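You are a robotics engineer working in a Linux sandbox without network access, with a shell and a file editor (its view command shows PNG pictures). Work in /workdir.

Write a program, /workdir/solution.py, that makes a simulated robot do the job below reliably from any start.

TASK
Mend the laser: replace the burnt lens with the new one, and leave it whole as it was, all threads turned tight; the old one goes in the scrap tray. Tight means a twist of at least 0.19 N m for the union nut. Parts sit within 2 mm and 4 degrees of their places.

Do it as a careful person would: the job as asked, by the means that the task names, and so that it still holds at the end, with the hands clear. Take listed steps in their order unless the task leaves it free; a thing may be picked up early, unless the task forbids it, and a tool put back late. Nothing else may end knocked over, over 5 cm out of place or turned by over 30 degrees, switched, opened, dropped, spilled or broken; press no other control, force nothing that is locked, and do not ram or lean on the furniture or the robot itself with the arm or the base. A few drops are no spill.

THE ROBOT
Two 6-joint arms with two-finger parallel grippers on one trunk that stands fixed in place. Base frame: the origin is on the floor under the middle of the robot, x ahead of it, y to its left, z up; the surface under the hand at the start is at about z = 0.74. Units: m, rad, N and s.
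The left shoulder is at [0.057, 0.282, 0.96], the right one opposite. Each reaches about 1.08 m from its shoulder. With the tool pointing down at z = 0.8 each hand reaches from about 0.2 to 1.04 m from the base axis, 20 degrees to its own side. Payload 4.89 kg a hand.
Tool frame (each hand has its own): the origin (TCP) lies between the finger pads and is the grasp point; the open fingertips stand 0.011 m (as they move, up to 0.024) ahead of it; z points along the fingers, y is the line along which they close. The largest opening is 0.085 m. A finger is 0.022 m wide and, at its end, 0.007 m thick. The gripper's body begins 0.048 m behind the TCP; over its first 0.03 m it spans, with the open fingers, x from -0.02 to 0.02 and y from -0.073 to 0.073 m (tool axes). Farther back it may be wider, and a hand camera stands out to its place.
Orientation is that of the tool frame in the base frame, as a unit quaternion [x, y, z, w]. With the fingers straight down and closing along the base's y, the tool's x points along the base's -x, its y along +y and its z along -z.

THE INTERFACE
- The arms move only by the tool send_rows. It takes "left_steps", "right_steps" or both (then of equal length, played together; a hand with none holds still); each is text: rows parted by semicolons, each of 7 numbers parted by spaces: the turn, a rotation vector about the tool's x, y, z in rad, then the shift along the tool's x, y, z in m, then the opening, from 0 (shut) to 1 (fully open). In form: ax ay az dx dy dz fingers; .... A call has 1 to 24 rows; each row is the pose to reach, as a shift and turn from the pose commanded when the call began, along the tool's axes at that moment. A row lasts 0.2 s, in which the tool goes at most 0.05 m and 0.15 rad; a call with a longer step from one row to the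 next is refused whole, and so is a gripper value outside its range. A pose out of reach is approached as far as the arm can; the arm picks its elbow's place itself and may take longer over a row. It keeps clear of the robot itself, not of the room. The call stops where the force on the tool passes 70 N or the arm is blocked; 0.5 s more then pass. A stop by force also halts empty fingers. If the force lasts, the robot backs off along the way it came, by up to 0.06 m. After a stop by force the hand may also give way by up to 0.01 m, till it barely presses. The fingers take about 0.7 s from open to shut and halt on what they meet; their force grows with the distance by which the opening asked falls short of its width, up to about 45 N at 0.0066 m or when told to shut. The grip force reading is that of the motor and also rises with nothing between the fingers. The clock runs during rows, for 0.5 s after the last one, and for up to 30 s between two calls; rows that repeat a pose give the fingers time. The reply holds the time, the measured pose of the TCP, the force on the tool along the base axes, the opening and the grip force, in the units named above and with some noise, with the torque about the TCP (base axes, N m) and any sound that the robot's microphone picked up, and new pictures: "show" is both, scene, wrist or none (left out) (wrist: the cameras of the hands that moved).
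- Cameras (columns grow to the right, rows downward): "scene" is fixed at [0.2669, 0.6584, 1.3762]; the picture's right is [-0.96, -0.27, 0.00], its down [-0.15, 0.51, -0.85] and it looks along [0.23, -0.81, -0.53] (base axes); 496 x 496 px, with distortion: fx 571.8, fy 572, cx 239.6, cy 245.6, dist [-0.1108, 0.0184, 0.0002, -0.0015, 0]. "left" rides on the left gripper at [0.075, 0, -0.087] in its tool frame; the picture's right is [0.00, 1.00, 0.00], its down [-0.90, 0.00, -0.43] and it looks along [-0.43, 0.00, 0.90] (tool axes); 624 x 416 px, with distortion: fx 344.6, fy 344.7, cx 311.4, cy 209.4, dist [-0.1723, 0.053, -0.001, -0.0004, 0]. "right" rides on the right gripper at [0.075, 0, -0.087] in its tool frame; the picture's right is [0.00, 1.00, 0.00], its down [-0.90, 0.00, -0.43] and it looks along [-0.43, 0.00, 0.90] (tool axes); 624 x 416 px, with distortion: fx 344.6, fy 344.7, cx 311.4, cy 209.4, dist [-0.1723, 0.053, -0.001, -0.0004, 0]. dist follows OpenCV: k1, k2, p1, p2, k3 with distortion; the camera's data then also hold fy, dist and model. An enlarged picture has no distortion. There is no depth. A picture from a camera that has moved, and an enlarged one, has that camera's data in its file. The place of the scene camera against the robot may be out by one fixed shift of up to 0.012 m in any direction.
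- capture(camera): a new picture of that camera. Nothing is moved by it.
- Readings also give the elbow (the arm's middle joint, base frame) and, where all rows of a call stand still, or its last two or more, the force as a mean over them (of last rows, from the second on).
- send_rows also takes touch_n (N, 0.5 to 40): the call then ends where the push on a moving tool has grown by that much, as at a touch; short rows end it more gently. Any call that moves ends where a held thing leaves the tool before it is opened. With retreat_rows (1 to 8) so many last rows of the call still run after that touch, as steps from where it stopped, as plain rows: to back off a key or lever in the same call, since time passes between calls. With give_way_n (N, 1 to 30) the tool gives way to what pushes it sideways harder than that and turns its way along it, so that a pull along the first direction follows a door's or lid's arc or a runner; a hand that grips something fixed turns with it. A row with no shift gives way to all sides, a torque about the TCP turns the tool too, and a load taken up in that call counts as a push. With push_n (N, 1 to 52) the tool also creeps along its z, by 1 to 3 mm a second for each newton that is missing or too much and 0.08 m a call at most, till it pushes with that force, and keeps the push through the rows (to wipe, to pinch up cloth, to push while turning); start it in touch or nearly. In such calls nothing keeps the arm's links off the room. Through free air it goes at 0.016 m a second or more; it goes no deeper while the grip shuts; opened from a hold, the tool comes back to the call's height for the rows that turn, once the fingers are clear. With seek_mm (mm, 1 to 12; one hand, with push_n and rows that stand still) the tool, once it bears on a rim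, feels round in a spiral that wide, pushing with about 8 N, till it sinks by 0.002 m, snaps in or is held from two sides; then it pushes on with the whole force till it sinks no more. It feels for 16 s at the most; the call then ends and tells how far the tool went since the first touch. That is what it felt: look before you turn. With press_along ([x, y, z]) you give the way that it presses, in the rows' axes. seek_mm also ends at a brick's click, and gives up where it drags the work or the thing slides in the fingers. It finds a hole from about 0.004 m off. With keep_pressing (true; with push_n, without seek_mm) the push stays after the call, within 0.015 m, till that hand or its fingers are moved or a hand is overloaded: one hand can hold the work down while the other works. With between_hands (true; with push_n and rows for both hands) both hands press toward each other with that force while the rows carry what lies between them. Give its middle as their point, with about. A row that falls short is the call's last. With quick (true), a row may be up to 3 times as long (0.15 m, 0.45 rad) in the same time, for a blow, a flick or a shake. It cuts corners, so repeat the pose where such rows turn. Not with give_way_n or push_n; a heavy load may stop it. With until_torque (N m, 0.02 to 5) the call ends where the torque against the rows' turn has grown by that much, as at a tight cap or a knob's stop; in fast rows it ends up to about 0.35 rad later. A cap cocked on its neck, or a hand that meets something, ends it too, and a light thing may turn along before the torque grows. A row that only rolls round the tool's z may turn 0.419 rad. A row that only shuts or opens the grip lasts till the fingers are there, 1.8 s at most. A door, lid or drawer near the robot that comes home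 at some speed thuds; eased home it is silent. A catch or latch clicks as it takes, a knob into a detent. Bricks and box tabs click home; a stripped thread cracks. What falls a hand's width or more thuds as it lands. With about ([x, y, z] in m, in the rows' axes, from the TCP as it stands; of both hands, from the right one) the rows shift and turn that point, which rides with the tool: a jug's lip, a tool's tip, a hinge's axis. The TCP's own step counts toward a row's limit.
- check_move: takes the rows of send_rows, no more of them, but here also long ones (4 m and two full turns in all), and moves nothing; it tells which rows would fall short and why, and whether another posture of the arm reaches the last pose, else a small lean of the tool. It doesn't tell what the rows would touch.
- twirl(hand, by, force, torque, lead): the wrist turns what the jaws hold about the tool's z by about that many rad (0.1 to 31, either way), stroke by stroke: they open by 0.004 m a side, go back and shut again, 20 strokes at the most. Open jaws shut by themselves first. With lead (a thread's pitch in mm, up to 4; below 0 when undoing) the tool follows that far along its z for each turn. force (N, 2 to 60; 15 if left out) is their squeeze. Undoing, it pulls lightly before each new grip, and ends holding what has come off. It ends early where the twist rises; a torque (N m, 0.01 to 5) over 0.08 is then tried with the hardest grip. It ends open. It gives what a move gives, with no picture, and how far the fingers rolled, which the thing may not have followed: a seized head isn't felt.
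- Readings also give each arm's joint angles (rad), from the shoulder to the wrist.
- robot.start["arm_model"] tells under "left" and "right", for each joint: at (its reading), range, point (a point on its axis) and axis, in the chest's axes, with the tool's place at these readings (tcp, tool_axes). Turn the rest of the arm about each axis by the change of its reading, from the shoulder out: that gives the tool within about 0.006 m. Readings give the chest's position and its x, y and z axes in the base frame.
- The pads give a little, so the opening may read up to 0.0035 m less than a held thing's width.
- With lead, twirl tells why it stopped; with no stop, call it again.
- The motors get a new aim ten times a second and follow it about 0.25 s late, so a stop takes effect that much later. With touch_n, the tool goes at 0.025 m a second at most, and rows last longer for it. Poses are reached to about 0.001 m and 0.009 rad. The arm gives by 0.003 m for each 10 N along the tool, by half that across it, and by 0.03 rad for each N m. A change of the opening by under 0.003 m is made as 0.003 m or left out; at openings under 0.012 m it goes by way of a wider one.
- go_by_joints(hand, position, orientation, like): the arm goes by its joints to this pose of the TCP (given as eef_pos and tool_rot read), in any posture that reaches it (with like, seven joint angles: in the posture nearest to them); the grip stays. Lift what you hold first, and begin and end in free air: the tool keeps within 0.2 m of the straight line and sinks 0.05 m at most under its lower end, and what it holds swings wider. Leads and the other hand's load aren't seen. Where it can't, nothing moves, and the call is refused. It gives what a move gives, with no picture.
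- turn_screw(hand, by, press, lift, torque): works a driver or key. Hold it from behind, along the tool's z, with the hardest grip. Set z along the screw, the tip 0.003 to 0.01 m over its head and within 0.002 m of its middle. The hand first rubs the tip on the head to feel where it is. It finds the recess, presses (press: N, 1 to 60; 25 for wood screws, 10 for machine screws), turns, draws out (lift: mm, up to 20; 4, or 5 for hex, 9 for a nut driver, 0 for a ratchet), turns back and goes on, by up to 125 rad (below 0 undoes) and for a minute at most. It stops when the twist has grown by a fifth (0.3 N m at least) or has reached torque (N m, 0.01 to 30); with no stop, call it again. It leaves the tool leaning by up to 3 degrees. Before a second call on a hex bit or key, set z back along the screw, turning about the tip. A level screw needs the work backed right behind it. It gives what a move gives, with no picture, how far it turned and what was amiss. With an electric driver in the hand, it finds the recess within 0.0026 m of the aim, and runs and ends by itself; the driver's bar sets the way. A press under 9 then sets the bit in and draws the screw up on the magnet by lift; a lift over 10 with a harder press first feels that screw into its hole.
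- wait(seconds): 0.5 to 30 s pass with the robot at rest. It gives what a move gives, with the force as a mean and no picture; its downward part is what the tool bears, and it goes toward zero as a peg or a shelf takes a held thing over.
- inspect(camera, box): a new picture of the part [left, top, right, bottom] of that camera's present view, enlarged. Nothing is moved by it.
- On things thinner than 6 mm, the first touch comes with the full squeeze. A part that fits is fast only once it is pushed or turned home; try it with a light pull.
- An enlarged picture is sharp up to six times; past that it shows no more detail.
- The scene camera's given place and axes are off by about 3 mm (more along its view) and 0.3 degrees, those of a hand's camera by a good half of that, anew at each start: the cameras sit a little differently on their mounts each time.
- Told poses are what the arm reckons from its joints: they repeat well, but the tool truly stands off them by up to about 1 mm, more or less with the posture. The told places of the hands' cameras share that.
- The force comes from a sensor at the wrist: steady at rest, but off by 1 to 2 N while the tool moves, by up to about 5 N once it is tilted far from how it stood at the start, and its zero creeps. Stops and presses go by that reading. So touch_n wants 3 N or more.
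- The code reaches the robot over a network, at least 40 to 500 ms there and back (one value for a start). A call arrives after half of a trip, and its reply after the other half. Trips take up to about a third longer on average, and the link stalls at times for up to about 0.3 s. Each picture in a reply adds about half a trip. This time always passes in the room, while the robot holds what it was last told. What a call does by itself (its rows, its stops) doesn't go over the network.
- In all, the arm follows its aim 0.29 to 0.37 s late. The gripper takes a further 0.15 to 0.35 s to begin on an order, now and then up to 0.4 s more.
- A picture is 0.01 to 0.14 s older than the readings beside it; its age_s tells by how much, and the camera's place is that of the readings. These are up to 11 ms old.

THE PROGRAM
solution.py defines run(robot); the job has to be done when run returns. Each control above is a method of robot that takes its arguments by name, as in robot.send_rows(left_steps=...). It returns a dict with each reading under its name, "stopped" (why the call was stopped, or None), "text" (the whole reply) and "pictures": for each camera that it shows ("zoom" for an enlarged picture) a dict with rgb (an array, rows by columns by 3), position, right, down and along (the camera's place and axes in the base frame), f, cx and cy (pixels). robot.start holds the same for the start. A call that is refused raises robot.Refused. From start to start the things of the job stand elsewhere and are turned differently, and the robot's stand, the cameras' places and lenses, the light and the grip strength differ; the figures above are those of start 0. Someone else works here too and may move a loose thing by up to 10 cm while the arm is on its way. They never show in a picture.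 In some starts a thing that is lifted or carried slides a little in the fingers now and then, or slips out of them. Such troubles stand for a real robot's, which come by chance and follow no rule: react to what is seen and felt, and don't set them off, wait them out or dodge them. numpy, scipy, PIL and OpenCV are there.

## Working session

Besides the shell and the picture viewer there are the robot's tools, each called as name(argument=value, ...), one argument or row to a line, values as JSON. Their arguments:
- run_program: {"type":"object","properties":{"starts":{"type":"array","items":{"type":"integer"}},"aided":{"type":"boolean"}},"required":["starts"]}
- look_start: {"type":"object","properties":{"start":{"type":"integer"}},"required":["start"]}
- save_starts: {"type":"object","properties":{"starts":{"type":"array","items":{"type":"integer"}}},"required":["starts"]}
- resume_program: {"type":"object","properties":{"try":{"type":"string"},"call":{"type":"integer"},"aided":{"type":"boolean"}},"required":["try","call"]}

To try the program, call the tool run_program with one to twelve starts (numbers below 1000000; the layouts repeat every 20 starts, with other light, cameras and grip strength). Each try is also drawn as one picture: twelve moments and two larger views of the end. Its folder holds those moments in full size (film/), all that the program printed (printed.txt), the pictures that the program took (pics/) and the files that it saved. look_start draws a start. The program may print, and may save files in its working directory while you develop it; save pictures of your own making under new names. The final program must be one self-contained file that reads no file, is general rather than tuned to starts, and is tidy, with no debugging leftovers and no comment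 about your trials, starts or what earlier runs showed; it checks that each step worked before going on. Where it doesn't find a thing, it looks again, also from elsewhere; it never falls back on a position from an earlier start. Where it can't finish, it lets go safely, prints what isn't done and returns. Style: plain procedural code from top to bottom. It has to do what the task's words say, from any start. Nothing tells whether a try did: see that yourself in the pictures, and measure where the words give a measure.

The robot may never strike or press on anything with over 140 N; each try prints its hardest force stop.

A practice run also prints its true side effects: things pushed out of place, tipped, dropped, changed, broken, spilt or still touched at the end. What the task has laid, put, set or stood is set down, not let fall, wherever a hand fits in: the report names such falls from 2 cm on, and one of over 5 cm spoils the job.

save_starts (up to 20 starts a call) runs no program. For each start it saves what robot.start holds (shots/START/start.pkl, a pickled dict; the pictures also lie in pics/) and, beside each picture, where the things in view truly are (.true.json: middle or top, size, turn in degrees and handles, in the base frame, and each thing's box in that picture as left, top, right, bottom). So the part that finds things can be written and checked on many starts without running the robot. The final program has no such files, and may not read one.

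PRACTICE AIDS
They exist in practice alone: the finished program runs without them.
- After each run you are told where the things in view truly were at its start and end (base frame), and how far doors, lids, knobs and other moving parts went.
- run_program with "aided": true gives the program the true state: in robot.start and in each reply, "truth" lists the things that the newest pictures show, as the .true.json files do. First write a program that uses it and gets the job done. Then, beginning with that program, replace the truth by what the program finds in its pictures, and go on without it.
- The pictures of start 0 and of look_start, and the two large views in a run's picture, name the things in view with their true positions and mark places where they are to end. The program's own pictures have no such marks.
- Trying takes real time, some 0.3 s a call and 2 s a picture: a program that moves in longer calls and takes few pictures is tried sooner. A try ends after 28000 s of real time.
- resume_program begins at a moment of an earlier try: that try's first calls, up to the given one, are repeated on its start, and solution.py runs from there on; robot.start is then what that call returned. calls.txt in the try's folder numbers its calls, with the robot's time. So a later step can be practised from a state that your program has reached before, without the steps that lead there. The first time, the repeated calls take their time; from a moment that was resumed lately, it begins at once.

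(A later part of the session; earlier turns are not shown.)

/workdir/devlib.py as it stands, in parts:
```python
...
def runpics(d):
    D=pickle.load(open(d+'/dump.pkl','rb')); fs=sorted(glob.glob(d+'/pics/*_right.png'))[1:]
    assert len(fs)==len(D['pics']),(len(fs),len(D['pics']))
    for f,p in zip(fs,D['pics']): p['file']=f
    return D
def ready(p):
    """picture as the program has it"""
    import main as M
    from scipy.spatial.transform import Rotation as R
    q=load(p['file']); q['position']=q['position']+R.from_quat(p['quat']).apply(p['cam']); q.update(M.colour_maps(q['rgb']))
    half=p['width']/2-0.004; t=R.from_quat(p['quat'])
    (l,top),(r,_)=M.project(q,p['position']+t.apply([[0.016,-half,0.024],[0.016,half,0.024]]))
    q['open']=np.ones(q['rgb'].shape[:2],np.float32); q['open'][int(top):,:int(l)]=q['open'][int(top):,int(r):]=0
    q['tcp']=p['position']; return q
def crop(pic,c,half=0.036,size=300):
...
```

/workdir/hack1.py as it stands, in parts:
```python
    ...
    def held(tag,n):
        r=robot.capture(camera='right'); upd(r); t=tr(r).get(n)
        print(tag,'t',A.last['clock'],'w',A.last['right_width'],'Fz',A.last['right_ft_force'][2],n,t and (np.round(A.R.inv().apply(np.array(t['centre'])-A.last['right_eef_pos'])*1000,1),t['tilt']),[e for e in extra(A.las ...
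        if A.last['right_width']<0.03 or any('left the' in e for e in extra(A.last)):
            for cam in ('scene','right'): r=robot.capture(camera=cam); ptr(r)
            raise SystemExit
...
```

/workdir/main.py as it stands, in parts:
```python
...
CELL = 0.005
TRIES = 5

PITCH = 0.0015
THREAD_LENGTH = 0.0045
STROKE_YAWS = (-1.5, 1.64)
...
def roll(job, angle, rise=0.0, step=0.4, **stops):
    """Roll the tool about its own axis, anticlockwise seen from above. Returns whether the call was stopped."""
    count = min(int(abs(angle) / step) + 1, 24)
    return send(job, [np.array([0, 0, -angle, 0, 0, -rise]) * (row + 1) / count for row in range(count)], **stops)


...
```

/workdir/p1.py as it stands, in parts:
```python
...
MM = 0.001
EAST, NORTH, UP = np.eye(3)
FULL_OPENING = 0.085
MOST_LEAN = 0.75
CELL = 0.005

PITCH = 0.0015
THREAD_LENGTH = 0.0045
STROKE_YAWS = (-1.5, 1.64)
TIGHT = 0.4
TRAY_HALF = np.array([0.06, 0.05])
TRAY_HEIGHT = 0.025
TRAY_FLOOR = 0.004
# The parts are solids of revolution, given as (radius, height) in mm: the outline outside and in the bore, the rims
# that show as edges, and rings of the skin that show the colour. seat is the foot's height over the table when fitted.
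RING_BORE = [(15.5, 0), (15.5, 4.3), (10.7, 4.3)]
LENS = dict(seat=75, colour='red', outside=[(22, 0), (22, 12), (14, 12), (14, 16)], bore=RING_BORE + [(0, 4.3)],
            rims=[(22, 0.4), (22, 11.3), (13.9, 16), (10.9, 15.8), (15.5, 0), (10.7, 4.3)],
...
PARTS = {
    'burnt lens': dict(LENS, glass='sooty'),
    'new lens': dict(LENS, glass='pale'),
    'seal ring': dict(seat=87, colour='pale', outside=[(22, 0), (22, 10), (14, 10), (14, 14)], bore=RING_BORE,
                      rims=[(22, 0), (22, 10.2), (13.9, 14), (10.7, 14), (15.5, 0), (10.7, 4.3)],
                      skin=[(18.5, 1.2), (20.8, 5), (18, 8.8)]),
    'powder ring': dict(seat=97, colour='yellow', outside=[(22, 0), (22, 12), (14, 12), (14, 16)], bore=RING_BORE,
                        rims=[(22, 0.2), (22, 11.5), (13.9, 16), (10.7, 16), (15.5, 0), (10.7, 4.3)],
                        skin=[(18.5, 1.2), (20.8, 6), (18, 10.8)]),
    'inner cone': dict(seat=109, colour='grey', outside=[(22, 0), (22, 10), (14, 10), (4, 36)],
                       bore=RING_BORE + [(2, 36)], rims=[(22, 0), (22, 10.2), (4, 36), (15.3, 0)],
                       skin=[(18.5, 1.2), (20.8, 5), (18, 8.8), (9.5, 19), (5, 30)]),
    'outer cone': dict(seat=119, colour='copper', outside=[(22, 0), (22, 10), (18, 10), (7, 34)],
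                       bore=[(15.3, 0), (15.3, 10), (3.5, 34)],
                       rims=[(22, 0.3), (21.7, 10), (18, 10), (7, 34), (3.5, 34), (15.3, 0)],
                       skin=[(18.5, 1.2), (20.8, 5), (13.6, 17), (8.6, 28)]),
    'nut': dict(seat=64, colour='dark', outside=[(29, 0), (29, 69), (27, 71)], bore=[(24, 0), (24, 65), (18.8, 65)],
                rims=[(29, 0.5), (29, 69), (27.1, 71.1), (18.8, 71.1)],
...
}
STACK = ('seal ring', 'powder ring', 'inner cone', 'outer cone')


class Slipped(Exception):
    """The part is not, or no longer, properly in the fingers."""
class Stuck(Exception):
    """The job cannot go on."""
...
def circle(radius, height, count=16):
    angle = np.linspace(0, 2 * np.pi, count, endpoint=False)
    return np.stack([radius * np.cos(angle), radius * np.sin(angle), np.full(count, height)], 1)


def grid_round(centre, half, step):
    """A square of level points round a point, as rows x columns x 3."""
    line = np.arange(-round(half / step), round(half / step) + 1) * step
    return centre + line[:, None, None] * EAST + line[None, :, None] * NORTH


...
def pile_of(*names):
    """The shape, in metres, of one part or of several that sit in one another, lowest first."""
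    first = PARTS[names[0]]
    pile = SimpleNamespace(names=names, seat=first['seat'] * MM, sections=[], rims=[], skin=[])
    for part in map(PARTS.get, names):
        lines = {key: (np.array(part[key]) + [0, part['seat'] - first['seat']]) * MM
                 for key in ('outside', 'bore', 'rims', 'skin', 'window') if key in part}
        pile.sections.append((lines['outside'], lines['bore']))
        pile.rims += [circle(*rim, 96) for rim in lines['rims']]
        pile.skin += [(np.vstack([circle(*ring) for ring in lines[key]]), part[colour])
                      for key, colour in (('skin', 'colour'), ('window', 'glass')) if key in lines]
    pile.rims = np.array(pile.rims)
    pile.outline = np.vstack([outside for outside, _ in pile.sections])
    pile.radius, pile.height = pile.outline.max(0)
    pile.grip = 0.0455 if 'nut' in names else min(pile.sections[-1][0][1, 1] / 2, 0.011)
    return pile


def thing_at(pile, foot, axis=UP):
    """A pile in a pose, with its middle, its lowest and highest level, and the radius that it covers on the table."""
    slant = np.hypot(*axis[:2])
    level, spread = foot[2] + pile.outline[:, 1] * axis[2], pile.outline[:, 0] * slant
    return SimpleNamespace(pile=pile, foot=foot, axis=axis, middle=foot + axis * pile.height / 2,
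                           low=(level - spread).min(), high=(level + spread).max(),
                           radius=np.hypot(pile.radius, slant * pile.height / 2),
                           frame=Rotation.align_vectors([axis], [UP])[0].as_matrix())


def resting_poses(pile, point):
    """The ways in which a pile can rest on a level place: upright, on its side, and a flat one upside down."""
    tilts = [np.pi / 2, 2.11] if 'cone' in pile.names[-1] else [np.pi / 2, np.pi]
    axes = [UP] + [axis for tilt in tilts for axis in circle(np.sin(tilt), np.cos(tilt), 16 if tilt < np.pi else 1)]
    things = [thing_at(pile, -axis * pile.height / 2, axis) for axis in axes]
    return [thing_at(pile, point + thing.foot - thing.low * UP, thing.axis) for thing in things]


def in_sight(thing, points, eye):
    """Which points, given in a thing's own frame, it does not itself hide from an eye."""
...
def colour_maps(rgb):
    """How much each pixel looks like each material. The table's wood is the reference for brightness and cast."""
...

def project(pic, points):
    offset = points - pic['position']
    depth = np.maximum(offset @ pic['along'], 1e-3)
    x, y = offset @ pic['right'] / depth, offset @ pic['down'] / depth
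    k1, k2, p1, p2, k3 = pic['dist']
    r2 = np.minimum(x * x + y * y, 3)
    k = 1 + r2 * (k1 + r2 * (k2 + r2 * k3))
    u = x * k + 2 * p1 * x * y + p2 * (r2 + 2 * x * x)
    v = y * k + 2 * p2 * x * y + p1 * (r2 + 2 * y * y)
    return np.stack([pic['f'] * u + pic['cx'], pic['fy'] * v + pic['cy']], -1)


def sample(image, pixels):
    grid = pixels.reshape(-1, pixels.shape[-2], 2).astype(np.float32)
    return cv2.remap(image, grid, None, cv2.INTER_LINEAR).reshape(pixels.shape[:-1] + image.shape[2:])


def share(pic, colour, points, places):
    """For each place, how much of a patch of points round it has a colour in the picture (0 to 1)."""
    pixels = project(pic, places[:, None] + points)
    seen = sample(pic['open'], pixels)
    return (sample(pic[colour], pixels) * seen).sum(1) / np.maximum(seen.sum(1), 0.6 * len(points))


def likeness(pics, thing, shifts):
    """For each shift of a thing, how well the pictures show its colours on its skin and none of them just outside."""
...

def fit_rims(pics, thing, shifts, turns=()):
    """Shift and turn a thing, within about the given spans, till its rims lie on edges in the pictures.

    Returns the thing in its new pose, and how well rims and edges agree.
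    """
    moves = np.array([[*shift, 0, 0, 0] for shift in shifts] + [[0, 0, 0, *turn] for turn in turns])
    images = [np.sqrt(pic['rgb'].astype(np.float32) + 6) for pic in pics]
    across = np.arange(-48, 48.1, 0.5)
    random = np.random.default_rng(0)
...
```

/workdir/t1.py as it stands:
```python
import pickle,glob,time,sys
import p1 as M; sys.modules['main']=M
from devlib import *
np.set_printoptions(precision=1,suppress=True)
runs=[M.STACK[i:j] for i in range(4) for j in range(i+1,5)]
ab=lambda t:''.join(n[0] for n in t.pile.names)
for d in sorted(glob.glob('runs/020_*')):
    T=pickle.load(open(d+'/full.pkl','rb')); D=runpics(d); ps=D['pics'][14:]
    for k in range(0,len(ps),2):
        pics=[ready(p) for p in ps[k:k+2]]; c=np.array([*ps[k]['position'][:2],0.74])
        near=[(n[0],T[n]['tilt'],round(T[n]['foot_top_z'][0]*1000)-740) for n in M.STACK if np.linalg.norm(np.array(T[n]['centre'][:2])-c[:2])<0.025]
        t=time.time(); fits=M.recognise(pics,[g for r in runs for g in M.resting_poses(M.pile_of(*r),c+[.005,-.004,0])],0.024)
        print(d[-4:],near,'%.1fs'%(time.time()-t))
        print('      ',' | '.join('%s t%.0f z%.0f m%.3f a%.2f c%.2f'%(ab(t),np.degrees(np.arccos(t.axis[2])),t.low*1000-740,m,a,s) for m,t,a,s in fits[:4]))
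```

```bash
cd /workdir && python3 - <<'E'
s=open('p1.py').read()
i=s.index('def fit_rims')
s=s[:i]+'''def rims_in_view(pic, thing):
    """The points on a thing's rims that a picture shows, their pixels, and the direction across the rim at each."""
    points = thing.foot + thing.pile.rims @ thing.frame.T
    pixels = project(pic, points)
    normals = (np.roll(pixels, 1, 1) - np.roll(pixels, -1, 1))[..., ::-1] * [1, -1]
    normals /= np.linalg.norm(normals, axis=-1, keepdims=True) + 1e-9
    seen = ((pixels > 2) & (pixels < np.array(pic['rgb'].shape[1::-1]) - 3)).all(-1)
    seen &= in_sight(thing, thing.pile.rims, pic['position'])
    return points[seen], pixels[seen], normals[seen]


def fit_rims(pics, thing, shifts, turns=(), blurs=(3.0, 2.2, 1.4, 1.0, 0.6, 0.6)):
    """Shift and turn a thing, within about the given spans, till its rims lie on edges in the pictures.

    Returns the thing in its new pose, and how well rims and edges agree.
    """
    moves = np.array([[*shift, 0, 0, 0] for shift in shifts] + [[0, 0, 0, *turn] for turn in turns])
    across = np.arange(-40, 40.1, 0.5)
    random = np.random.default_rng(0)
    spread = np.eye(len(moves)) / 2
    for blur in blurs:
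        edges, slopes = [], []
        for pic in pics:
            points, pixels, normals = rims_in_view(pic, thing)
            if len(points) < 30:
                return thing, 0.0
            strips = pixels[:, None] + normals[:, None] * across[:, None]
            change = sum(sample(pic['gradient'][way], strips) * normals[:, way, None, None] for way in (0, 1))
            edges.append(np.linalg.norm(change, axis=-1))
            flow = moves[:, None, :3] + np.cross(moves[:, None, 3:], points - thing.middle)
            slopes.append(((project(pic, points + 0.01 * flow) - pixels) * normals).sum(-1) / 0.01)
        edge = np.vstack(edges)
        edge = edge / (edge + 0.2)
        ridge = cv2.GaussianBlur(edge, (0, 1), blur) - cv2.GaussianBlur(edge, (0, 1), 6 + 2 * blur)
        tried = random.normal(size=(1500, len(moves))) @ spread
        column = ((tried @ np.hstack(slopes) - across[0]) * 2 + 0.5).astype(int).clip(0, len(across) - 1)
        agreement = ridge[np.arange(len(ridge)), column].mean(1)
        ranked = tried[np.argsort(-agreement)]
        spread = 1.2 * np.linalg.cholesky(np.cov(ranked[:45].T)).T
        step = ranked[:1 if blur > 1 else 8].mean(0) @ moves
        axis = Rotation.from_rotvec(step[3:]).apply(thing.axis)
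        thing = thing_at(thing.pile, thing.middle + step[:3] - axis * thing.pile.height / 2, axis)
    return thing, agreement.max()


def recognise(pics, guesses, span):
    """Of several guesses at what lies near a place and how, the one that the pictures bear out best, or None."""
    shifts = grid_round(np.zeros(3), span, 0.003).reshape(-1, 3)
    ranked = []
    for guess in guesses:
        score = likeness(pics, guess, shifts)
        foot = guess.foot + shifts[score > score.max() - 0.02].mean(0)
        ranked.append((score.max(), guess.low, thing_at(guess.pile, foot, guess.axis)))
    for count, least, blurs in ((80, 0.35, (3.0, 2.2)), (8, 0.0, (3.0, 2.2, 1.4, 1.0, 0.6, 0.6))):
        entries, ranked = sorted(ranked, key=lambda entry: -entry[0])[:count], []
        for score, floor, guess in entries:
            if score > least:
                thing, agreement = fit_rims(pics, guess, np.diag([0.004, 0.004, 0.003]), 0.15 * np.eye(3), blurs)
                extent = np.mean([len(rims_in_view(pic, thing)[0]) for pic in pics]) / 400
                merit = agreement * likeness(pics, thing, np.zeros((1, 3)))[0] * extent ** 0.4
                ranked.append((merit / (1 + ((thing.low - floor) / 0.012) ** 2), floor, thing))
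    return sorted([(m,t,0,0) for m,_,t in ranked], key=lambda entry: -entry[0])
'''
s=s.replace('''def project(pic''','''def gradients(rgb):
    image = cv2.GaussianBlur(np.sqrt(rgb.astype(np.float32) + 6), (0, 0), 0.6)
    return [cv2.Sobel(image, -1, *way) / 8 for way in ((1, 0), (0, 1))]


def project(pic''',1)
open('p1.py','w').write(s)
d=open('devlib.py').read().replace("q['tcp']=p['position']; return q","q['tcp']=p['position']; q['gradient']=M.gradients(q['rgb']); return q")
open('devlib.py','w').write(d)
t=open('t1.py').read().replace(" m%.3f a%.2f c%.2f'"," m%.3f'").replace("t.low*1000-740,m,a,s)","t.low*1000-740,m)").replace("for m,t,a,s in fits[:4]","for m,t,a,s in [f for i,f in enumerate(fits) if not any(g[1].pile is f[1].pile and g[1].axis@f[1].axis>.97 for g in fits[:i])][:3]")
open('t1.py','w').write(t)
E
python3 t1.py | paste - - | sed 's/\t */ /; s/, /,/g' | cut -c1-170
```

```text
1000 [('s',180,12),('p',180,0)] 5.3s sp t174 z-4 m0.207 | s t175 z8 m0.162 | s t13 z8 m0.102
1000 [('i',121,-13),('o',121,-16)] 6.7s io t121 z-3 m0.148 | i t124 z3 m0.120 | i t110 z-1 m0.071
1001 [('s',0,0),('p',0,10),('i',0,22),('o',0,32)] 4.7s spio t1 z1 m0.171 | pio t0 z11 m0.096 | o t81 z3 m0.051
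1002 [('s',0,0)] 5.4s s t3 z-1 m0.185 | s t175 z-4 m0.117 | i t3 z-1 m0.047
1002 [('p',180,0)] 6.0s p t176 z-1 m0.153 | p t9 z-1 m0.107 | s t88 z-2 m0.102
1002 [('i',89,-6),('o',117,-15)] 5.8s i t89 z-1 m0.112 | s t89 z-4 m0.102 | s t92 z-3 m0.089
1002 [('i',89,-6),('o',117,-15)] 5.7s o t118 z-1 m0.097 | i t90 z-3 m0.068 | io t76 z-3 m0.033
1003 [('s',180,12),('p',180,0)] 4.3s sp t171 z-4 m0.208 | s t174 z8 m0.142 | s t21 z6 m0.112
1003 [('i',125,-22)] 4.5s i t123 z-3 m0.124 | s t97 z-2 m0.055 | i t97 z-2 m0.051
1003 [('o',122,-18)] 6.3s o t121 z-3 m0.132 | o t96 z-5 m0.052 | pio t5 z-1 m0.040
1004 [('s',0,0),('p',0,10),('i',0,22),('o',0,32)] 6.8s spio t1 z-1 m0.187 | pio t1 z9 m0.121 | o t147 z6 m0.068
1005 [('s',0,0),('p',0,10),('i',0,22),('o',0,32)] 7.7s spio t1 z-2 m0.167 | pio t1 z8 m0.115 | o t148 z6 m0.066
1006 [('s',0,0),('p',0,10)] 3.0s sp t3 z-3 m0.159 | p t175 z5 m0.119 | p t1 z8 m0.112
1006 [('i',102,-10)] 6.4s i t100 z-1 m0.143 | o t122 z-2 m0.138 | s t99 z-1 m0.128
1006 [('o',121,-16)] 6.5s o t122 z-1 m0.152 | o t93 z3 m0.072 | o t107 z-3 m0.048
1008 [('s',0,0),('p',0,10)] 4.8s sp t2 z0 m0.164 | p t179 z8 m0.097 | p t1 z11 m0.086
1008 [('i',121,-13),('o',121,-16)] 7.0s io t119 z-1 m0.179 | i t120 z3 m0.077 | s t119 z4 m0.067
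1009 [('s',0,0),('p',0,10),('i',0,22),('o',0,32)] 6.7s spio t2 z0 m0.174 | pio t2 z10 m0.103 | o t156 z7 m0.071
```

```bash
cd /workdir && python3 - <<'E'
s=open('p1.py').read()
i=s.index('def recognise')
s=s[:i]
s=s.replace("CELL = 0.005\n","CELL = 0.005\nTRIES = 5\n")
s=s.replace("""# that show as edges, and rings of the skin that show the colour. seat is the foot's height over the table when fitted.
""","""# that show as edges, and rings just under the skin that show the colour. seat is the height of the foot over the
# table when the part is fitted, and clear is the height of the head without this part and those above it.
""")
s=s.replace("LENS = dict(seat=75, colour='red', outside","LENS = dict(seat=75, clear=79, colour='red',\n            outside")
s=s.replace("seat=87, colour='pale', outside","seat=87, clear=91, colour='pale',\n                      outside").replace("seat=97, colour='yellow', outside","seat=97, clear=101, colour='yellow',\n                        outside")
s=s.replace("""seat=109, colour='grey', outside=[(22, 0), (22, 10), (14, 10), (4, 36)],
                       bore=RING_BORE + [(2, 36)], rims""","""seat=109, clear=113, colour='grey',
                       outside=[(22, 0), (22, 10), (14, 10), (4, 36)], bore=RING_BORE + [(2, 36)],
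                       rims""")
s=s.replace("""seat=119, colour='copper', outside=[(22, 0), (22, 10), (18, 10), (7, 34)],
                       bore=""","""seat=119, clear=145, colour='copper',
                       outside=[(22, 0), (22, 10), (18, 10), (7, 34)], bore=""")
s=s.replace("seat=64, colour='dark', outside","seat=64, clear=153, colour='dark',\n                outside")
s=s.replace("""'outer cone')

""","""'outer cone')
HEAD_HEIGHT = PARTS['nut']['clear'] * MM

""",1)
s=s.replace("pile = SimpleNamespace(names=names, seat=first['seat'] * MM, sections=[], rims=[], skin=[])","pile = SimpleNamespace(names=names, seat=first['seat'] * MM, clear=first['clear'] * MM,\n                           sections=[], rims=[], skin=[])")
s=s.replace("""                           radius=np.hypot(pile.radius, slant * pile.height / 2),
""","""                           radius=np.hypot(pile.radius, slant * pile.height / 2), upright=axis[2] > 0.98,
""")
s+='''def recognise(pics, guesses, span):
    """Of several guesses at what rests near a place and how, the one that the pictures bear out best, or None.

    The guesses are narrowed down by colour, by a rough fit of the rims and by a fine one.
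    """
    shifts = grid_round(np.zeros(3), span, 0.003).reshape(-1, 3)
    spans = np.diag([0.004, 0.004, 0.003])
    ranked = []
    for guess in guesses:
        score = likeness(pics, guess, shifts)
        foot = guess.foot + shifts[score > score.max() - 0.02].mean(0)
        if score.max() > 0.3:
            ranked.append((score.max(), guess.low, thing_at(guess.pile, foot, guess.axis)))
    for count, blurs in ((80, BLURS[:2]), (8, BLURS)):
        entries, ranked = sorted(ranked, key=lambda entry: -entry[0])[:count], []
        for _, floor, guess in entries:
            thing, agreement = fit_rims(pics, guess, spans, 0.15 * np.eye(3), blurs)
            extent = np.mean([len(rims_in_view(pic, thing)[0]) for pic in pics]) / 400
            merit = agreement * likeness(pics, thing, np.zeros((1, 3)))[0] * extent ** 0.4
            ranked.append((merit / (1 + ((thing.low - floor) / 0.012) ** 2), floor, thing))
    merit, _, thing = max(ranked, key=lambda entry: entry[0], default=(0, 0, None))
    if merit < 0.075:
        return None
    if abs(thing.axis[2]) > 0.98:
        axis = np.sign(thing.axis[2]) * UP
        thing = fit_rims(pics, thing_at(thing.pile, thing.middle - axis * thing.pile.height / 2, axis), spans)[0]
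    return thing


def take_picture(job):
    """A picture from the hand, with its colour maps and the mask of what the fingers and their load leave open."""
    pic = dict(job.robot.capture(camera='right')['pictures']['right'])
    for key in ('position', 'right', 'down', 'along'):
        pic[key] = np.array(pic[key], float)
    pic['position'] += job.turn.apply(job.camera_error)
    pic.update(colour_maps(pic['rgb']), gradient=gradients(pic['rgb']))
    half = job.width / 2 - 0.004
    (left, top), (right, _) = project(pic, job.position + job.turn.apply([[0.016, -half, 0.024], [0.016, half, 0.024]]))
    pic['open'] = np.ones(pic['rgb'].shape[:2], np.float32)
    pic['open'][int(top):, :int(left)] = pic['open'][int(top):, int(right):] = 0
    if job.held:
        load = load_at(job, job.position, job.turn)
        rims = project(pic, load.foot + load.pile.rims @ load.frame.T).reshape(-1, 2).astype(np.int32)
        cv2.fillConvexPoly(pic['open'], cv2.convexHull(rims), 0)
        cv2.polylines(pic['open'], [cv2.convexHull(rims)], True, 0, 25)
    if job.wood is not None and pic['position'][2] > job.table + 0.19:
        seen = table_in_view(job, pic)
        wood = cv2.morphologyEx(pic['wood'], cv2.MORPH_OPEN, np.ones((7, 7), np.uint8))
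        job.wood[seen] = sample(wood, project(pic, job.cells))[seen] > 0.3
    return pic


# ---------------------------------------------------------------- the arm

def tool_turn(yaw, lean=0.0):
    """Fingers down, the camera on the robot's side at yaw 0; a positive lean tips the fingers away from the camera."""
    return Rotation.from_euler('ZY', [yaw, np.pi - lean])


def load_at(job, position, turn):
    """The held pile, as it is when the tool has this pose."""
    return thing_at(job.held.pile, position + turn.apply(job.held.foot), turn.apply(job.held.axis))


def note_readings(job, reply):
    job.position = np.array(reply['right_eef_pos'], float)
    job.turn = Rotation.from_quat(reply['right_tool_rot'])
    job.twist = reply['right_wrist_torque'][2]
    job.width = reply['right_width']
    job.pan = reply['right_joint angles'][0]


def set_aim(job, position, turn):
    """Keep track of the commanded pose, which the rows count from. The yaw is unwrapped along the wrist's range."""
    job.aim, job.aim_turn = position, turn
    x, y, z = turn.as_matrix().T
    job.yaw = job.pan + (np.arctan2(-y[0], y[1]) - job.pan + np.pi) % (2 * np.pi) - np.pi
    job.lean = np.arctan2(-x[2], -z[2])


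def send(job, rows, **stops):
    """Play rows of (turn, shift) with the present opening. Returns whether the call was stopped."""
    text = '; '.join(' '.join(f'{value:.5f}' for value in (*row, job.opening / FULL_OPENING)) for row in rows)
    reply = job.robot.send_rows(right_steps=text, **stops)
    note_readings(job, reply)
    if reply['stopped'] or 'out of reach' in reply['text']:
        set_aim(job, job.position, job.turn)
    else:
        set_aim(job, job.aim + job.aim_turn.apply(rows[-1][3:]), job.aim_turn * Rotation.from_rotvec(rows[-1][:3]))
    if job.held and (job.width < 0.03 or 'left the tool' in reply['text']):
        raise Slipped
    return bool(reply['stopped'])


def move(job, target, yaw=None, lean=None, step=0.04, **stops):
    """Go straight to a pose. Returns whether something stopped the hand on the way."""
    goal = np.array([*target, job.yaw if yaw is None else yaw, job.lean if lean is None else lean])
    for _ in range(4):
        start = np.array([*job.aim, job.yaw, job.lean])
        count = int(max(np.linalg.norm((goal - start)[:3]) / step, np.linalg.norm((goal - start)[3:]) / 0.13)) + 1
        back = job.aim_turn.inv()
        rows = [[*(back * tool_turn(*pose[3:])).as_rotvec(), *back.apply(pose[:3] - job.aim)]
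                for pose in np.linspace(start, goal, count + 1)[1:25]]
        if send(job, rows, **stops):
            return True
        if count <= 24:
            break
    # Single readings scatter, so the tracked pose is only drawn a little toward each.
    error = (job.aim_turn.inv() * job.turn).as_rotvec()
    set_aim(job, job.aim + 0.25 * (job.position - job.aim), job.aim_turn * Rotation.from_rotvec(0.25 * error))
    return False


def travel(job, target, yaw, lean=0.0):
    """Rise till the hand and its load pass over the head, go across, and come down to the target."""
    height = job.table + HEAD_HEIGHT + 0.037
    if job.held:
        hang = max(-load_at(job, np.zeros(3), tool_turn(0, tilt)).low for tilt in np.linspace(job.lean, lean, 5))
        height = job.table + job.held.pile.clear + 0.012 + hang
    height = max(height, min(target[2], job.aim[2]))
    legs = [(target, yaw, lean)]
    if target[2] < height - 0.005:
        legs.insert(0, ([*target[:2], height], yaw, lean))
    if job.aim[2] < height - 0.005:
        legs.insert(0, ([*job.aim[:2], height], None, None))
    for leg in legs:
        if move(job, *leg, step=0.025 if job.held else 0.04):
            raise Stuck('the arm met something on its way')


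def set_fingers(job, opening):
    job.opening = min(opening, FULL_OPENING)
    send(job, [np.zeros(6)] * 2)


def roll(job, angle, rise=0.0, step=0.4, **stops):
    """Roll the tool about its own axis, anticlockwise seen from above. Returns whether the call was stopped."""
    count = min(int(abs(angle) / step) + 1, 24)
    return send(job, [np.array([0, 0, -angle, 0, 0, -rise]) * (row + 1) / count for row in range(count)], **stops)


def spare_reach(job, position, yaw, lean=0.0):
    """How much farther out the arm could take the tool from this pose; also small near the ends of the wrist's roll."""
    wrist = position - tool_turn(yaw, lean).apply([0, 0, 0.242]) - job.shoulder
    distance = max(np.hypot(*wrist[:2]), 0.14)
    longest = np.hypot(np.sqrt(max(0.817 ** 2 - wrist[2] ** 2, 0)) + 0.1 * np.cos(lean), 0.133)
    pan = np.arctan2(wrist[1], wrist[0]) - np.arcsin(0.133 / distance)
    return min(longest - distance, distance - 0.2, 0.2 * (2.9 - abs(yaw - pan)))


def within_reach(job, position):
    """The position itself, or the nearest one toward the shoulder that the upright tool reaches with some to spare."""
    outward = (position - job.shoulder) * [1, 1, 0]
    return position - outward / np.linalg.norm(outward) * max(0.02 - spare_reach(job, position, 0.0), 0)


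def park_left_arm(robot):
    position = np.array(robot.start['left_eef_pos'], float)
    way = np.array([min(position[0], 0.45), max(position[1], 0.5), max(position[2], 1.12)]) - position
    shift = Rotation.from_quat(robot.start['left_tool_rot']).inv().apply(way)
    count = min(int(np.linalg.norm(way) / 0.04) + 1, 24)
    rows = [' '.join(f'{value:.4f}' for value in (0, 0, 0, *shift * (row + 1) / count, 1)) for row in range(count)]
    robot.send_rows(left_steps='; '.join(rows))


# ---------------------------------------------------------------- room on the table

def known_things(job):
    """Middle, radius and top of the head and of the loose piles."""
    return [(job.head, 0.031, job.table + HEAD_HEIGHT)] + [(thing.middle, thing.radius, thing.high)
                                                           for thing in job.loose.values()]


def table_in_view(job, pic):
    """The cells of the table that a picture shows, with neither the hand nor a known thing before them."""
    seen = sample(pic['open'], project(pic, job.cells)) > 0.99
    sight = (pic['position'] - job.cells) / (pic['position'][2] - job.table)
    for middle, radius, top in known_things(job):
        for level in np.linspace(0.01, top - job.table, 8):
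            seen &= np.linalg.norm((job.cells + level * sight - middle)[..., :2], axis=-1) > radius + 0.006
    return seen


def beyond_tray(job, points):
    """How far outside the scrap tray's rim points lie; negative inside."""
    centre, yaw = job.tray
    local = (points - centre) @ Rotation.from_euler('z', yaw).as_matrix()
    return (np.abs(local[..., :2]) - TRAY_HALF).max(-1)


def height_map(job):
    """How high things may stand over each cell. What is not known is taken to rise steeply from its outline."""
    heights = np.where(job.wood, 0, np.minimum(0.005 + 1.5 * CELL * distance_transform_edt(~job.wood), 0.3))
    if job.tray is not None:
        outside = beyond_tray(job, job.cells)
        heights[outside < 0.015] = np.minimum(heights[outside < 0.015], TRAY_HEIGHT)
        heights[outside < 0] = TRAY_HEIGHT
        heights[outside < -0.008] = 0
    for middle, radius, top in known_things(job):
        heights[np.linalg.norm((job.cells - middle)[..., :2], axis=-1) < radius] = top - job.table
    return heights


def room(job, heights, poses, opening):
    """For each pose (position, yaw, lean), the least of the hand's gap to the things on the table and its spare reach."""
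    half = opening / 2
    finger = [(0.006, half + 0.003, 0.016, 0.005), (-0.006, half + 0.003, 0.016, 0.005),
              (0, half + 0.009, -0.004, 0.012), (0, half + 0.016, -0.03, 0.016), (0, 0.05, -0.065, 0.02)]
    balls = np.array([(x, side * y, z, radius) for x, y, z, radius in finger for side in (-1, 1)]
                     + [(0, 0, -0.09, 0.042), (0, 0, -0.16, 0.05), (0, 0, -0.27, 0.12),
                        (0.075, 0, -0.087, 0.03), (0.045, 0, -0.1, 0.02)])
    distance = np.linalg.norm((job.cells - poses[0][0])[..., :2], axis=-1)
    near = (heights > 0) & (distance < np.where(heights > 0.06, 0.35, 0.17))
    near &= (distance < 0.08) | (np.indices(near.shape) % 2 == 0).all(0)
    columns, tops = job.cells[near][:, :2], job.table + heights[near]
    gaps = []
    for position, yaw, lean in poses:
        centres = position + tool_turn(yaw, lean).apply(balls[:, :3])
        beside = np.linalg.norm(centres[:, None, :2] - columns, axis=-1)
        above = np.maximum(centres[:, 2:] - tops, 0)
        gaps.append((np.hypot(beside, above) - balls[:, 3:]).min(initial=spare_reach(job, position, yaw, lean)))
    return np.array(gaps)


def roomiest(job, poses, gaps, bonus=0.0):
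    """The pose with enough room and the least turning from where the hand is, and its room."""
    turning = np.array([0.001 * abs(yaw - job.yaw) + 0.01 * abs(lean) for _, yaw, lean in poses])
    best = np.argmax(np.minimum(gaps, 0.02) - turning + bonus * (gaps > 0.003))
    return poses[best], gaps[best]


def parking_pose(job, lean):
    """A place on bare table near the head, and a yaw, with room for the held pile and for the hand."""
    heights = height_map(job)
    free = (CELL * distance_transform_edt((heights == 0) & job.wood))[::3, ::3].ravel()
    places = job.cells[::3, ::3].reshape(-1, 3)
    distance = np.linalg.norm((places - job.shoulder)[:, :2], axis=1)
    merit = (np.minimum(free, 0.07) - 0.1 * np.linalg.norm(places - job.head, axis=1)
             - 0.3 * np.maximum(distance - 0.8, 0) - (distance > 0.88))
    merit[free < job.held.radius + 0.008] = -np.inf
    # A toppled pile needs room for the hand to lean either way.
    leans = [lean] if load_at(job, job.position, job.turn).upright else [-MOST_LEAN, MOST_LEAN]
    choices = []
    while len(choices) < 3 * len(leans) ** 2 and merit.max() > -0.5:
        place = places[merit.argmax()]
        options = [[(position_for(job, place, yaw, lean), yaw, tilt) for yaw in job.yaw + YAWS] for tilt in leans]
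        gaps = np.min([room(job, heights, poses, job.width + 0.014) for poses in options], 0)
        (_, yaw, _), gap = roomiest(job, options[0], gaps)
        choices.append((merit.max() + 2 * min(gap, 0.02), len(choices), place, yaw, gap))
        merit[np.linalg.norm(places - place, axis=1) < 0.04] = -np.inf
    choices = [choice for choice in choices if choice[-1] > 0]
    if not choices:
        raise Stuck('there is no free place on the table to park a part')
    return max(choices)[2:4]


# ---------------------------------------------------------------- finding things

def find_head(job):
    """Search the table from above for the black nut round the copper cone, and confirm it from straight over it."""
    whole = pile_of('nut', 'outer cone')
    move(job, [*job.aim[:2], max(job.aim[2], 1.1)])
    for view in ([0.5, 0], [0.68, 0], [0.35, 0], [0.55, -0.25], [0.5, 0.2]):
        move(job, [*view, 1.12], 0.0, 0.0)
        guess = thing_at(whole, np.array([*view, job.table + whole.seat]))
        shifts = grid_round(np.zeros(3), 0.33, 0.004).reshape(-1, 3)
        score = likeness([take_picture(job)], guess, shifts)
        if score.max() > 0.5:
            guess = thing_at(whole, guess.foot + shifts[score.argmax()])
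            move(job, within_reach(job, np.array([*guess.foot[:2], 1.06])), 0.0, 0.0)
            thing = recognise([take_picture(job)], [guess], 0.03)
            if thing and thing.upright:
                return np.array([*thing.foot[:2], job.table])
    raise Stuck('the laser head was not found')


def measure_head(job):
    """Fix the head's axis, the table's height and the camera's mounting error, and map the table round the head."""
    job.cells = grid_round(job.head, 0.4, CELL)
    job.wood = np.zeros(job.cells.shape[:2], bool)
    feet, terms = [], []
    for yaw in (0.0, 1.5, 3.0, STROKE_YAWS[0]):
        travel(job, job.head + 0.22 * UP, yaw)
        thing = fit_rims([take_picture(job)], on_seat(job, 'nut', 'outer cone'), [0.005 * EAST, 0.005 * NORTH])[0]
        feet.append(thing.foot[:2])
        terms.append(np.hstack([np.eye(2), job.turn.as_matrix()[:2, :2]]))
    # The mounting error turns with the hand and the head does not.
    job.head[:2] = np.linalg.lstsq(np.vstack(terms), np.hstack(feet), rcond=None)[0][:2]

    top = np.array([*job.head[:2], on_seat(job, 'nut').high + 0.022])
    set_fingers(job, 0.041)
    move(job, top + 0.012 * UP, STROKE_YAWS[0], 0.0)
    if not move(job, top - 0.012 * UP, step=0.001, touch_n=4):
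        raise Stuck('the nut was not felt where it was seen')
    job.table += job.position[2] - top[2]
    job.head[2] = job.cells[..., 2] = job.table
    move(job, job.aim + 0.006 * UP)

    nut = on_seat(job, 'nut')
    set_fingers(job, FULL_OPENING)
    move(job, grip_position(nut, job.yaw, 0.0), step=0.005, touch_n=5)
    job.camera_error = job.turn.inv().apply(nut.foot - fit_rims([take_picture(job)], nut, 0.005 * np.eye(3))[0].foot)


def on_seat(job, *names):
    """These parts as they are when fitted to the head."""
    return thing_at(pile_of(*names), job.head + pile_of(*names).seat * UP)


def look_over(job, point, level):
    """Two pictures of a point from different sides, from a level or from as much higher as things round it need."""
    set_fingers(job, FULL_OPENING)
    heights = height_map(job)
    heights[np.linalg.norm((job.cells - point)[..., :2], axis=-1) < 0.035] = 0
    for rise in (0, 0.04, 0.08, 0.14, 0.22):
        position = within_reach(job, np.array([*point[:2], level + rise]))
        yaws = job.yaw + YAWS
        gaps = room(job, heights, [(position, yaw, 0.0) for yaw in yaws], FULL_OPENING)
        sweeps = [(first, last) for first in range(len(yaws)) for last in (first - 5, first + 5) if 0 <= last < len(yaws)]
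        sweeps = [yaws[[first, last]] for first, last in sweeps if gaps[min(first, last):][:6].min() > 0.01]
        if sweeps:
            first, last = min(sweeps, key=lambda sweep: abs(sweep[0] - job.yaw) + 0.1 * abs(sweep[1]))
            if np.linalg.norm((job.aim - position)[:2]) > 0.01 or abs(job.lean) + abs(first - job.yaw) > 0.1:
                travel(job, position, first)
            pics = []
            for yaw in (first, last):
                move(job, position, yaw, 0.0)
                pics.append(take_picture(job))
            return pics
    return []


def search_views(job):
    """Poses from which the whole work area round the head is seen."""
    views = [(0, 0, 0.0), (-0.1, 0.1, 1.5), (-0.1, -0.1, -1.5), (-0.05, 0, 3.0), (-0.05, 0.2, 0.0), (-0.05, -0.2, 0.0)]
    return [(within_reach(job, job.head + [x, y, 0.33]), yaw) for x, y, yaw in views]


def blobs(job, pic, names):
    """The likeliest places in a picture with a spot of a part's colour and about its size, as (name, place)."""
    places = job.cells[table_in_view(job, pic)]
    found = []
    for name in names:
        radius, colour = pile_of(name).radius, PARTS[name]['colour']
        score = (share(pic, colour, circle(0.7 * radius, radius), places)
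                 * (1 - share(pic, colour, circle(1.9 * radius, radius), places)) ** 2)
        while score.max(initial=0) > 0.3:
            place = places[score.argmax()]
            found.append((score.max() - np.linalg.norm(place - job.head), name, place))
            score[np.linalg.norm(places - place, axis=1) < 2 * radius] = 0
    return [entry[1:] for entry in sorted(found, key=lambda entry: -entry[0])]


def locate(job, names):
    """Find the loose pile that begins with the first of these parts, however it rests. The others may be in it."""
    spots = [(names[0], job.loose[names[0]].middle)] if names[0] in job.loose else []
    job.loose = {name: thing for name, thing in job.loose.items() if name not in names}
    missing, seen_to = set(names), []
    for view in [None] + search_views(job) * 2:
        if view:
            travel(job, *view)
            spots = blobs(job, take_picture(job), [name for name in names if name in missing])
        spots = [(name, place) for name, place in spots
                 if sum(name == other and np.linalg.norm(place - near) < 0.03 for other, near in seen_to) < 1]
        for name, place in spots[:3]:
            if name not in missing:
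                continue
            runs = [names[first:last + 1] for last in range(len(names)) for first in range(last + 1)]
            guesses = [guess for run in runs if missing.issuperset(run)
                       for guess in resting_poses(pile_of(*run), np.array([*place[:2], job.table]))]
            pics = look_over(job, place, job.table + 0.12)
            thing = recognise(pics, guesses, 0.024) if pics else None
            if thing is None:
                seen_to += [(name, place)] if view else []
                continue
            job.loose[thing.pile.names[0]] = thing
            missing -= set(thing.pile.names)
            if names[0] not in missing:
                return thing
    raise Stuck(f'the {names[0]} was not found')


def find_on_head(job, names):
    """Look at the head. Returns the pile there that begins with the first of these parts, or None."""
    guesses = [on_seat(job, *names[:count + 1]) for count in range(len(names))]
    pics = look_over(job, job.head, guesses[-1].high + 0.045)
    return recognise(pics, guesses, 0.009)


def spot_tray(job, pic):
    """The centre and the yaw of the scrap tray in this picture, or None."""
    edge = np.array([(side, along) for side in (-1, 1) for along in np.linspace(-1, 1, 7)])
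    outline = np.vstack([edge, edge[:, ::-1]])

    def best(places, yaws, margin):
        found = []
        for yaw in yaws:
            middle, inside, outside = (
                share(pic, 'yellow', Rotation.from_euler('z', yaw).apply(np.c_[outline * half, np.zeros(len(outline))]),
                      places + TRAY_HEIGHT * UP) for half in (0.6 * TRAY_HALF, TRAY_HALF - margin, TRAY_HALF + margin))
            score = middle * inside * (1 - outside)
            found.append((score.max(), yaw, places[score > score.max() - 0.02].mean(0)))
        return max(found)

    places = job.cells[::2, ::2].reshape(-1, 3)
    places = places[share(pic, 'yellow', circle(0.035, TRAY_HEIGHT), places) > 0.4]
    score, yaw, centre = best(places, np.arange(0, np.pi, 0.26), 0.012) if len(places) else (0, 0, None)
    if score < 0.45:
        return None
    _, yaw, centre = best(grid_round(centre, 0.016, 0.002).reshape(-1, 3), yaw + np.linspace(-0.3, 0.3, 13), 0.004)
    return centre, yaw


def locate_tray(job):
    """Find the scrap tray, first where it was last seen, and leave the hand over it."""
    views = search_views(job)
    for _ in range(15):
        aim = job.tray
        if aim is not None:
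            travel(job, within_reach(job, aim[0] + 0.01 * EAST + 0.17 * UP), 0.0)
        elif views:
            travel(job, *views.pop(0))
        else:
            break
        job.tray = spot_tray(job, take_picture(job))
        if aim is not None and job.tray is not None and np.linalg.norm(job.tray[0] - aim[0]) < 0.02:
            return
    raise Stuck('the scrap tray was not found')


# ---------------------------------------------------------------- taking and putting

def grip_position(thing, yaw, lean):
    """Where the TCP goes to grip a pile; the fingers' lowest corners stay just over what the pile rests on."""
    turn = tool_turn(yaw, lean)
    by_its_ends = abs(turn.apply(NORTH) @ thing.axis) > 0.7
    point = thing.middle if by_its_ends else thing.foot + thing.pile.grip * thing.axis
    lowest = thing.low + 0.0025 + 0.0095 * np.cos(lean) + 0.011 * abs(np.sin(lean))
    return np.array([*point[:2], max(point[2], lowest)]) - turn.apply(0.0125 * UP)


def righting_lean(axis, lean):
    """The lean at which to put down a pile that is held at a lean, with an axis in the tool's frame.

    The pile is stood upright, or turned by a quarter toward it, if the hand can swing that far; else it stays as it is.
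    """
    needed = np.arctan2(-axis[0], -axis[2])
    possible = np.clip(needed, -MOST_LEAN, MOST_LEAN)
    return possible if abs(possible - lean) > min(abs(needed - lean), 1.4) - 0.1 else lean


def choose_grip(job, thing):
    """The yaw and lean, and the width to close on, that give the hand room and let it right a toppled pile."""
    heights = height_map(job)
    offset = job.cells - thing.middle
    along = np.clip(offset @ thing.axis * (abs(thing.axis[2]) < 0.7), -thing.pile.height / 2, thing.pile.height / 2)
    heights[np.linalg.norm((offset - along[..., None] * thing.axis)[..., :2], axis=-1) < thing.pile.radius + 0.01] = 0
    heading = np.arctan2(thing.axis[1], thing.axis[0])
    kinds = [(2 * thing.pile.radius, job.yaw + YAWS if abs(thing.axis[2]) == 1 else heading + np.pi * np.arange(-2, 3))]
    if thing.pile.names == ('nut',) and abs(thing.axis[2]) < 0.3:
        kinds.append((thing.pile.height, heading + np.pi * np.arange(-1.5, 2)))
    choices = []
    for width, yaws in kinds:
        poses = [(grip_position(thing, yaw, lean), yaw, lean) for yaw in yaws for lean in MOST_LEAN * np.linspace(-1, 1, 5)]
        swings = [abs(righting_lean(tool_turn(yaw, lean).inv().apply(thing.axis), lean) - lean) for _, yaw, lean in poses]
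        gaps = room(job, heights, poses, min(width + 0.018, FULL_OPENING))
        (_, yaw, lean), gap = roomiest(job, poses, gaps, 0.03 * np.array(swings) * (width == kinds[0][0]))
        choices.append((min(gap, 0.003), -width, yaw, lean))
    _, width, yaw, lean = max(choices)
    return yaw, lean, -width


def close_on(job, thing, width):
    """Shut the fingers on a pile and check that it is between them."""
    set_fingers(job, 0.0)
    if abs(job.width - width) > 0.004:
        raise Slipped
    back = job.turn.inv()
    middle, axis = back.apply(thing.middle - job.position) * [1, 0, 1], back.apply(thing.axis)
    job.held = thing_at(thing.pile, middle - axis * thing.pile.height / 2, axis)


def reach_for(job, thing, yaw, lean, width):
    """Bring the open fingers round a pile, feeling for anything in the way. Returns it as it was seen from close by."""
    set_fingers(job, width + 0.018)
    position = grip_position(thing, yaw, lean)
    back = tool_turn(yaw, lean).apply(-UP) * (thing.high + 0.032 - position[2]) / np.cos(lean)
    travel(job, position + back, yaw, lean)
    if thing.pile.names[0] in job.loose:
        thing, agreement = fit_rims([take_picture(job)], thing, [0.004 * EAST, 0.004 * NORTH])
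        if agreement < 0.08:
            raise Slipped
        position = grip_position(thing, yaw, lean)
    move(job, position + 0.9 * back, yaw, lean)
    if move(job, position, step=0.005, touch_n=5):
        raise Slipped
    return thing


def look_at_load(job):
    """Measure where the held pile sits in the fingers. A change of tilt is believed only when it is plain."""
    x, y, z = job.turn.as_matrix().T
    pics = [take_picture(job)]
    load = load_at(job, job.position, job.turn)
    for span in (0.004, 0.01):
        shifts = [span * x, 0.002 * y, span * z]
        thing, agreement = fit_rims(pics, load, shifts)
        tilted, tilted_agreement = fit_rims(pics, load, shifts, [20 * span * y])
        if tilted_agreement > agreement and tilted.axis @ load.axis < np.cos(0.0006 / load.pile.height):
            thing, agreement = tilted, tilted_agreement
        if agreement > 0.1:
            back = job.turn.inv()
            job.held = thing_at(load.pile, back.apply(thing.foot - job.position) * [1, 0, 1], back.apply(thing.axis))
            return True
    return False


def lift(job, rise):
    """Raise the pile that was just gripped. If an upright one does not come along as it should, lower it again."""
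    start, gripped = job.aim, job.held
    upright = load_at(job, job.position, job.turn).upright
    move(job, start + rise * UP, step=0.008)
    if upright and (not look_at_load(job) or np.linalg.norm(job.held.foot - gripped.foot) > 0.4 * gripped.pile.grip):
        move(job, start, step=0.002, touch_n=4)
        raise Slipped


def take(job, thing):
    """Pick a pile up from the table or from the head."""
    yaw, lean, width = choose_grip(job, thing)
    close_on(job, reach_for(job, thing, yaw, lean, width), width)
    lift(job, 0.016 if thing.pile.names[0] in job.loose else job.table + thing.pile.clear + 0.012 - thing.low)
    job.loose.pop(thing.pile.names[0], None)


def position_for(job, place, yaw, lean):
    """The TCP's position at which the held pile is over a place, with the lowest of pile and fingers level with it."""
    load = load_at(job, np.zeros(3), tool_turn(yaw, lean))
    return place - [*load.middle[:2], min(load.low, -0.022 * np.cos(lean) - 0.011 * abs(np.sin(lean)))]


def let_go(job):
    """Open the fingers gently, a little at first, and draw them straight up."""
    width, rise = job.width, load_at(job, job.position, job.turn).high + 0.03 - job.position[2]
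    job.held = None
    for gap in (0.004, 0.014):
        set_fingers(job, width + gap)
    move(job, job.aim + rise * UP, step=0.015)


def set_down(job, place, yaw, lean):
    """Set the held pile down on the table or in the tray. Returns False, still holding it, if something is beneath."""
    travel(job, position_for(job, place + 0.03 * UP, yaw, lean), yaw, lean)
    if load_at(job, job.position, job.turn).upright:
        look_at_load(job)
    for level, step in ((0.006, 0.004), (-0.014, 0.001)):
        if move(job, position_for(job, place + level * UP, yaw, lean), step=step, touch_n=4):
            break
    if job.position[2] > position_for(job, place, yaw, lean)[2] + 0.009:
        return False
    job.loose[job.held.pile.names[0]] = load_at(job, job.position, job.turn)
    let_go(job)
    return True


def park(job):
    """Set the held pile down on free table, as nearly upright as the hand can turn it."""
    lean = righting_lean(job.held.axis, job.lean)
    for _ in range(3):
        place, yaw = parking_pose(job, lean)
        if set_down(job, place, yaw, lean):
            return
        job.wood[np.linalg.norm(job.cells - place, axis=-1) < 0.04] = False
    raise Stuck('a part could not be set down on the table')


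def resting_level(job, pile):
    """The height of a pile's foot when it is put on the head; the nut then rests on top of its thread."""
    return job.table + pile.seat + (THREAD_LENGTH if pile.names[0] == 'nut' else 0)


def seat_on_head(job):
    """Lower the held pile onto the head till it bears on its seat. Returns whether it got there."""
    def pose(nudge, level):
        lean = righting_lean(job.held.axis, job.lean)
        return position_for(job, np.array([*job.head[:2], level]) + nudge, yaw, lean), yaw, lean

    yaw = np.clip(job.yaw, STROKE_YAWS[0], 3.0)
    seat, above = resting_level(job, job.held.pile), job.table + job.held.pile.clear + 0.012
    travel(job, *pose(0, above))
    for nudge in [0, 0, *circle(0.002, 0, 6)]:
        look_at_load(job)
        move(job, *pose(nudge, above))
        touched = (move(job, *pose(nudge, seat + 0.006), step=0.004, touch_n=4)
                   or move(job, *pose(nudge, seat - 0.005), step=0.001, touch_n=4))
        level = load_at(job, job.position, job.turn).foot[2]
        if not touched or level < seat + 0.002:
            return touched
        above = level + 0.005
        move(job, job.aim + 0.005 * UP)
    return False


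def recover(job):
    """After a slip or a missed grip, open the fingers, rise clear and map the table anew."""
    job.held = None
    set_fingers(job, max(job.opening, job.width + 0.004))
    set_fingers(job, max(job.opening, 0.07))
    travel(job, *search_views(job)[0])
    take_picture(job)


# ---------------------------------------------------------------- the thread

def comes_free(job):
    """Pull lightly on the nut. If the thread still holds it, go back."""
    before = job.position[2]
    send(job, [[0, 0, 0, 0, 0, -0.002], [0, 0, 0, 0, 0, -0.004], [0, 0, 0, 0, 0, -0.004]])
    if job.position[2] > before + 0.0025:
        return True
    send(job, [[0, 0, 0, 0, 0, 0.004]])
    return False


def nut_at(job, level):
    """The nut on its thread, with its foot as near to a level as the thread allows."""
    nut = on_seat(job, 'nut')
    return thing_at(nut.pile, nut.foot + np.clip(level - nut.foot[2], 0, THREAD_LENGTH) * UP)


def unscrew(job, level):
    """Undo the nut, whose foot is at this level, by half turns till it comes free, and lift it off."""
    nut = nut_at(job, level)
    width = 2 * nut.pile.radius
    reach_for(job, nut, STROKE_YAWS[0], 0.0, width)
    for _ in range(14):
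        close_on(job, nut, width)
        roll(job, np.pi, PITCH / 2)
        nut = nut_at(job, nut.foot[2] + PITCH / 2)
        if nut.foot[2] > resting_level(job, nut.pile) - 0.001 and comes_free(job):
            lift(job, job.table + nut.pile.clear + 0.012 - load_at(job, job.position, job.turn).low)
            return
        job.held = None
        set_fingers(job, width + 0.014)
        roll(job, -np.pi)
    raise Stuck('the nut does not come off its thread')


def tighten(job, zero):
    """Build up the last twist in small steps and read it at rest, as the wrist relaxes after a stop."""
    for _ in range(6):
        if job.twist - zero > TIGHT or roll(job, -0.09, step=0.004, until_torque=TIGHT + 0.05 + zero - job.twist):
            break
    for _ in range(20):
        if job.twist - zero > TIGHT:
            return True
        roll(job, -0.005)
    return False


def screw_on(job):
    """Run the nut that rests on its thread down by half turns and tighten it. Returns the twist reached."""
    nut = nut_at(job, np.inf)
    width = 2 * nut.pile.radius
    reach_for(job, nut, STROKE_YAWS[1], 0.0, width)
    for _ in range(14):
        zero = job.twist
        try:
            close_on(job, nut, width)
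            send(job, [[0, 0, 0, 0, 0, 0.001]])
            if roll(job, -np.pi, -PITCH / 2, step=0.14, until_torque=0.12) and tighten(job, zero):
                twist = job.twist - zero
                let_go(job)
                return twist
            nut = nut_at(job, nut.foot[2] - PITCH / 2)
        except Slipped:
            pass
        job.held = None
        set_fingers(job, width + 0.014)
        roll(job, STROKE_YAWS[1] - job.yaw)
        move(job, grip_position(nut, job.yaw, 0.0), STROKE_YAWS[1], 0.0)
    raise Stuck('the nut does not get tight')


# ---------------------------------------------------------------- the steps

def take_off(job, names):
    """Take these parts off the head and park them."""
    thing = on_seat(job, *names)
    for _ in range(TRIES):
        try:
            if names == ('nut',):
                unscrew(job, thing.foot[2])
            else:
                take(job, thing)
            park(job)
        except Slipped:
            recover(job)
        thing = find_on_head(job, names)
        if thing is None:
            return
    raise Stuck(f'the {names[0]} could not be taken off')


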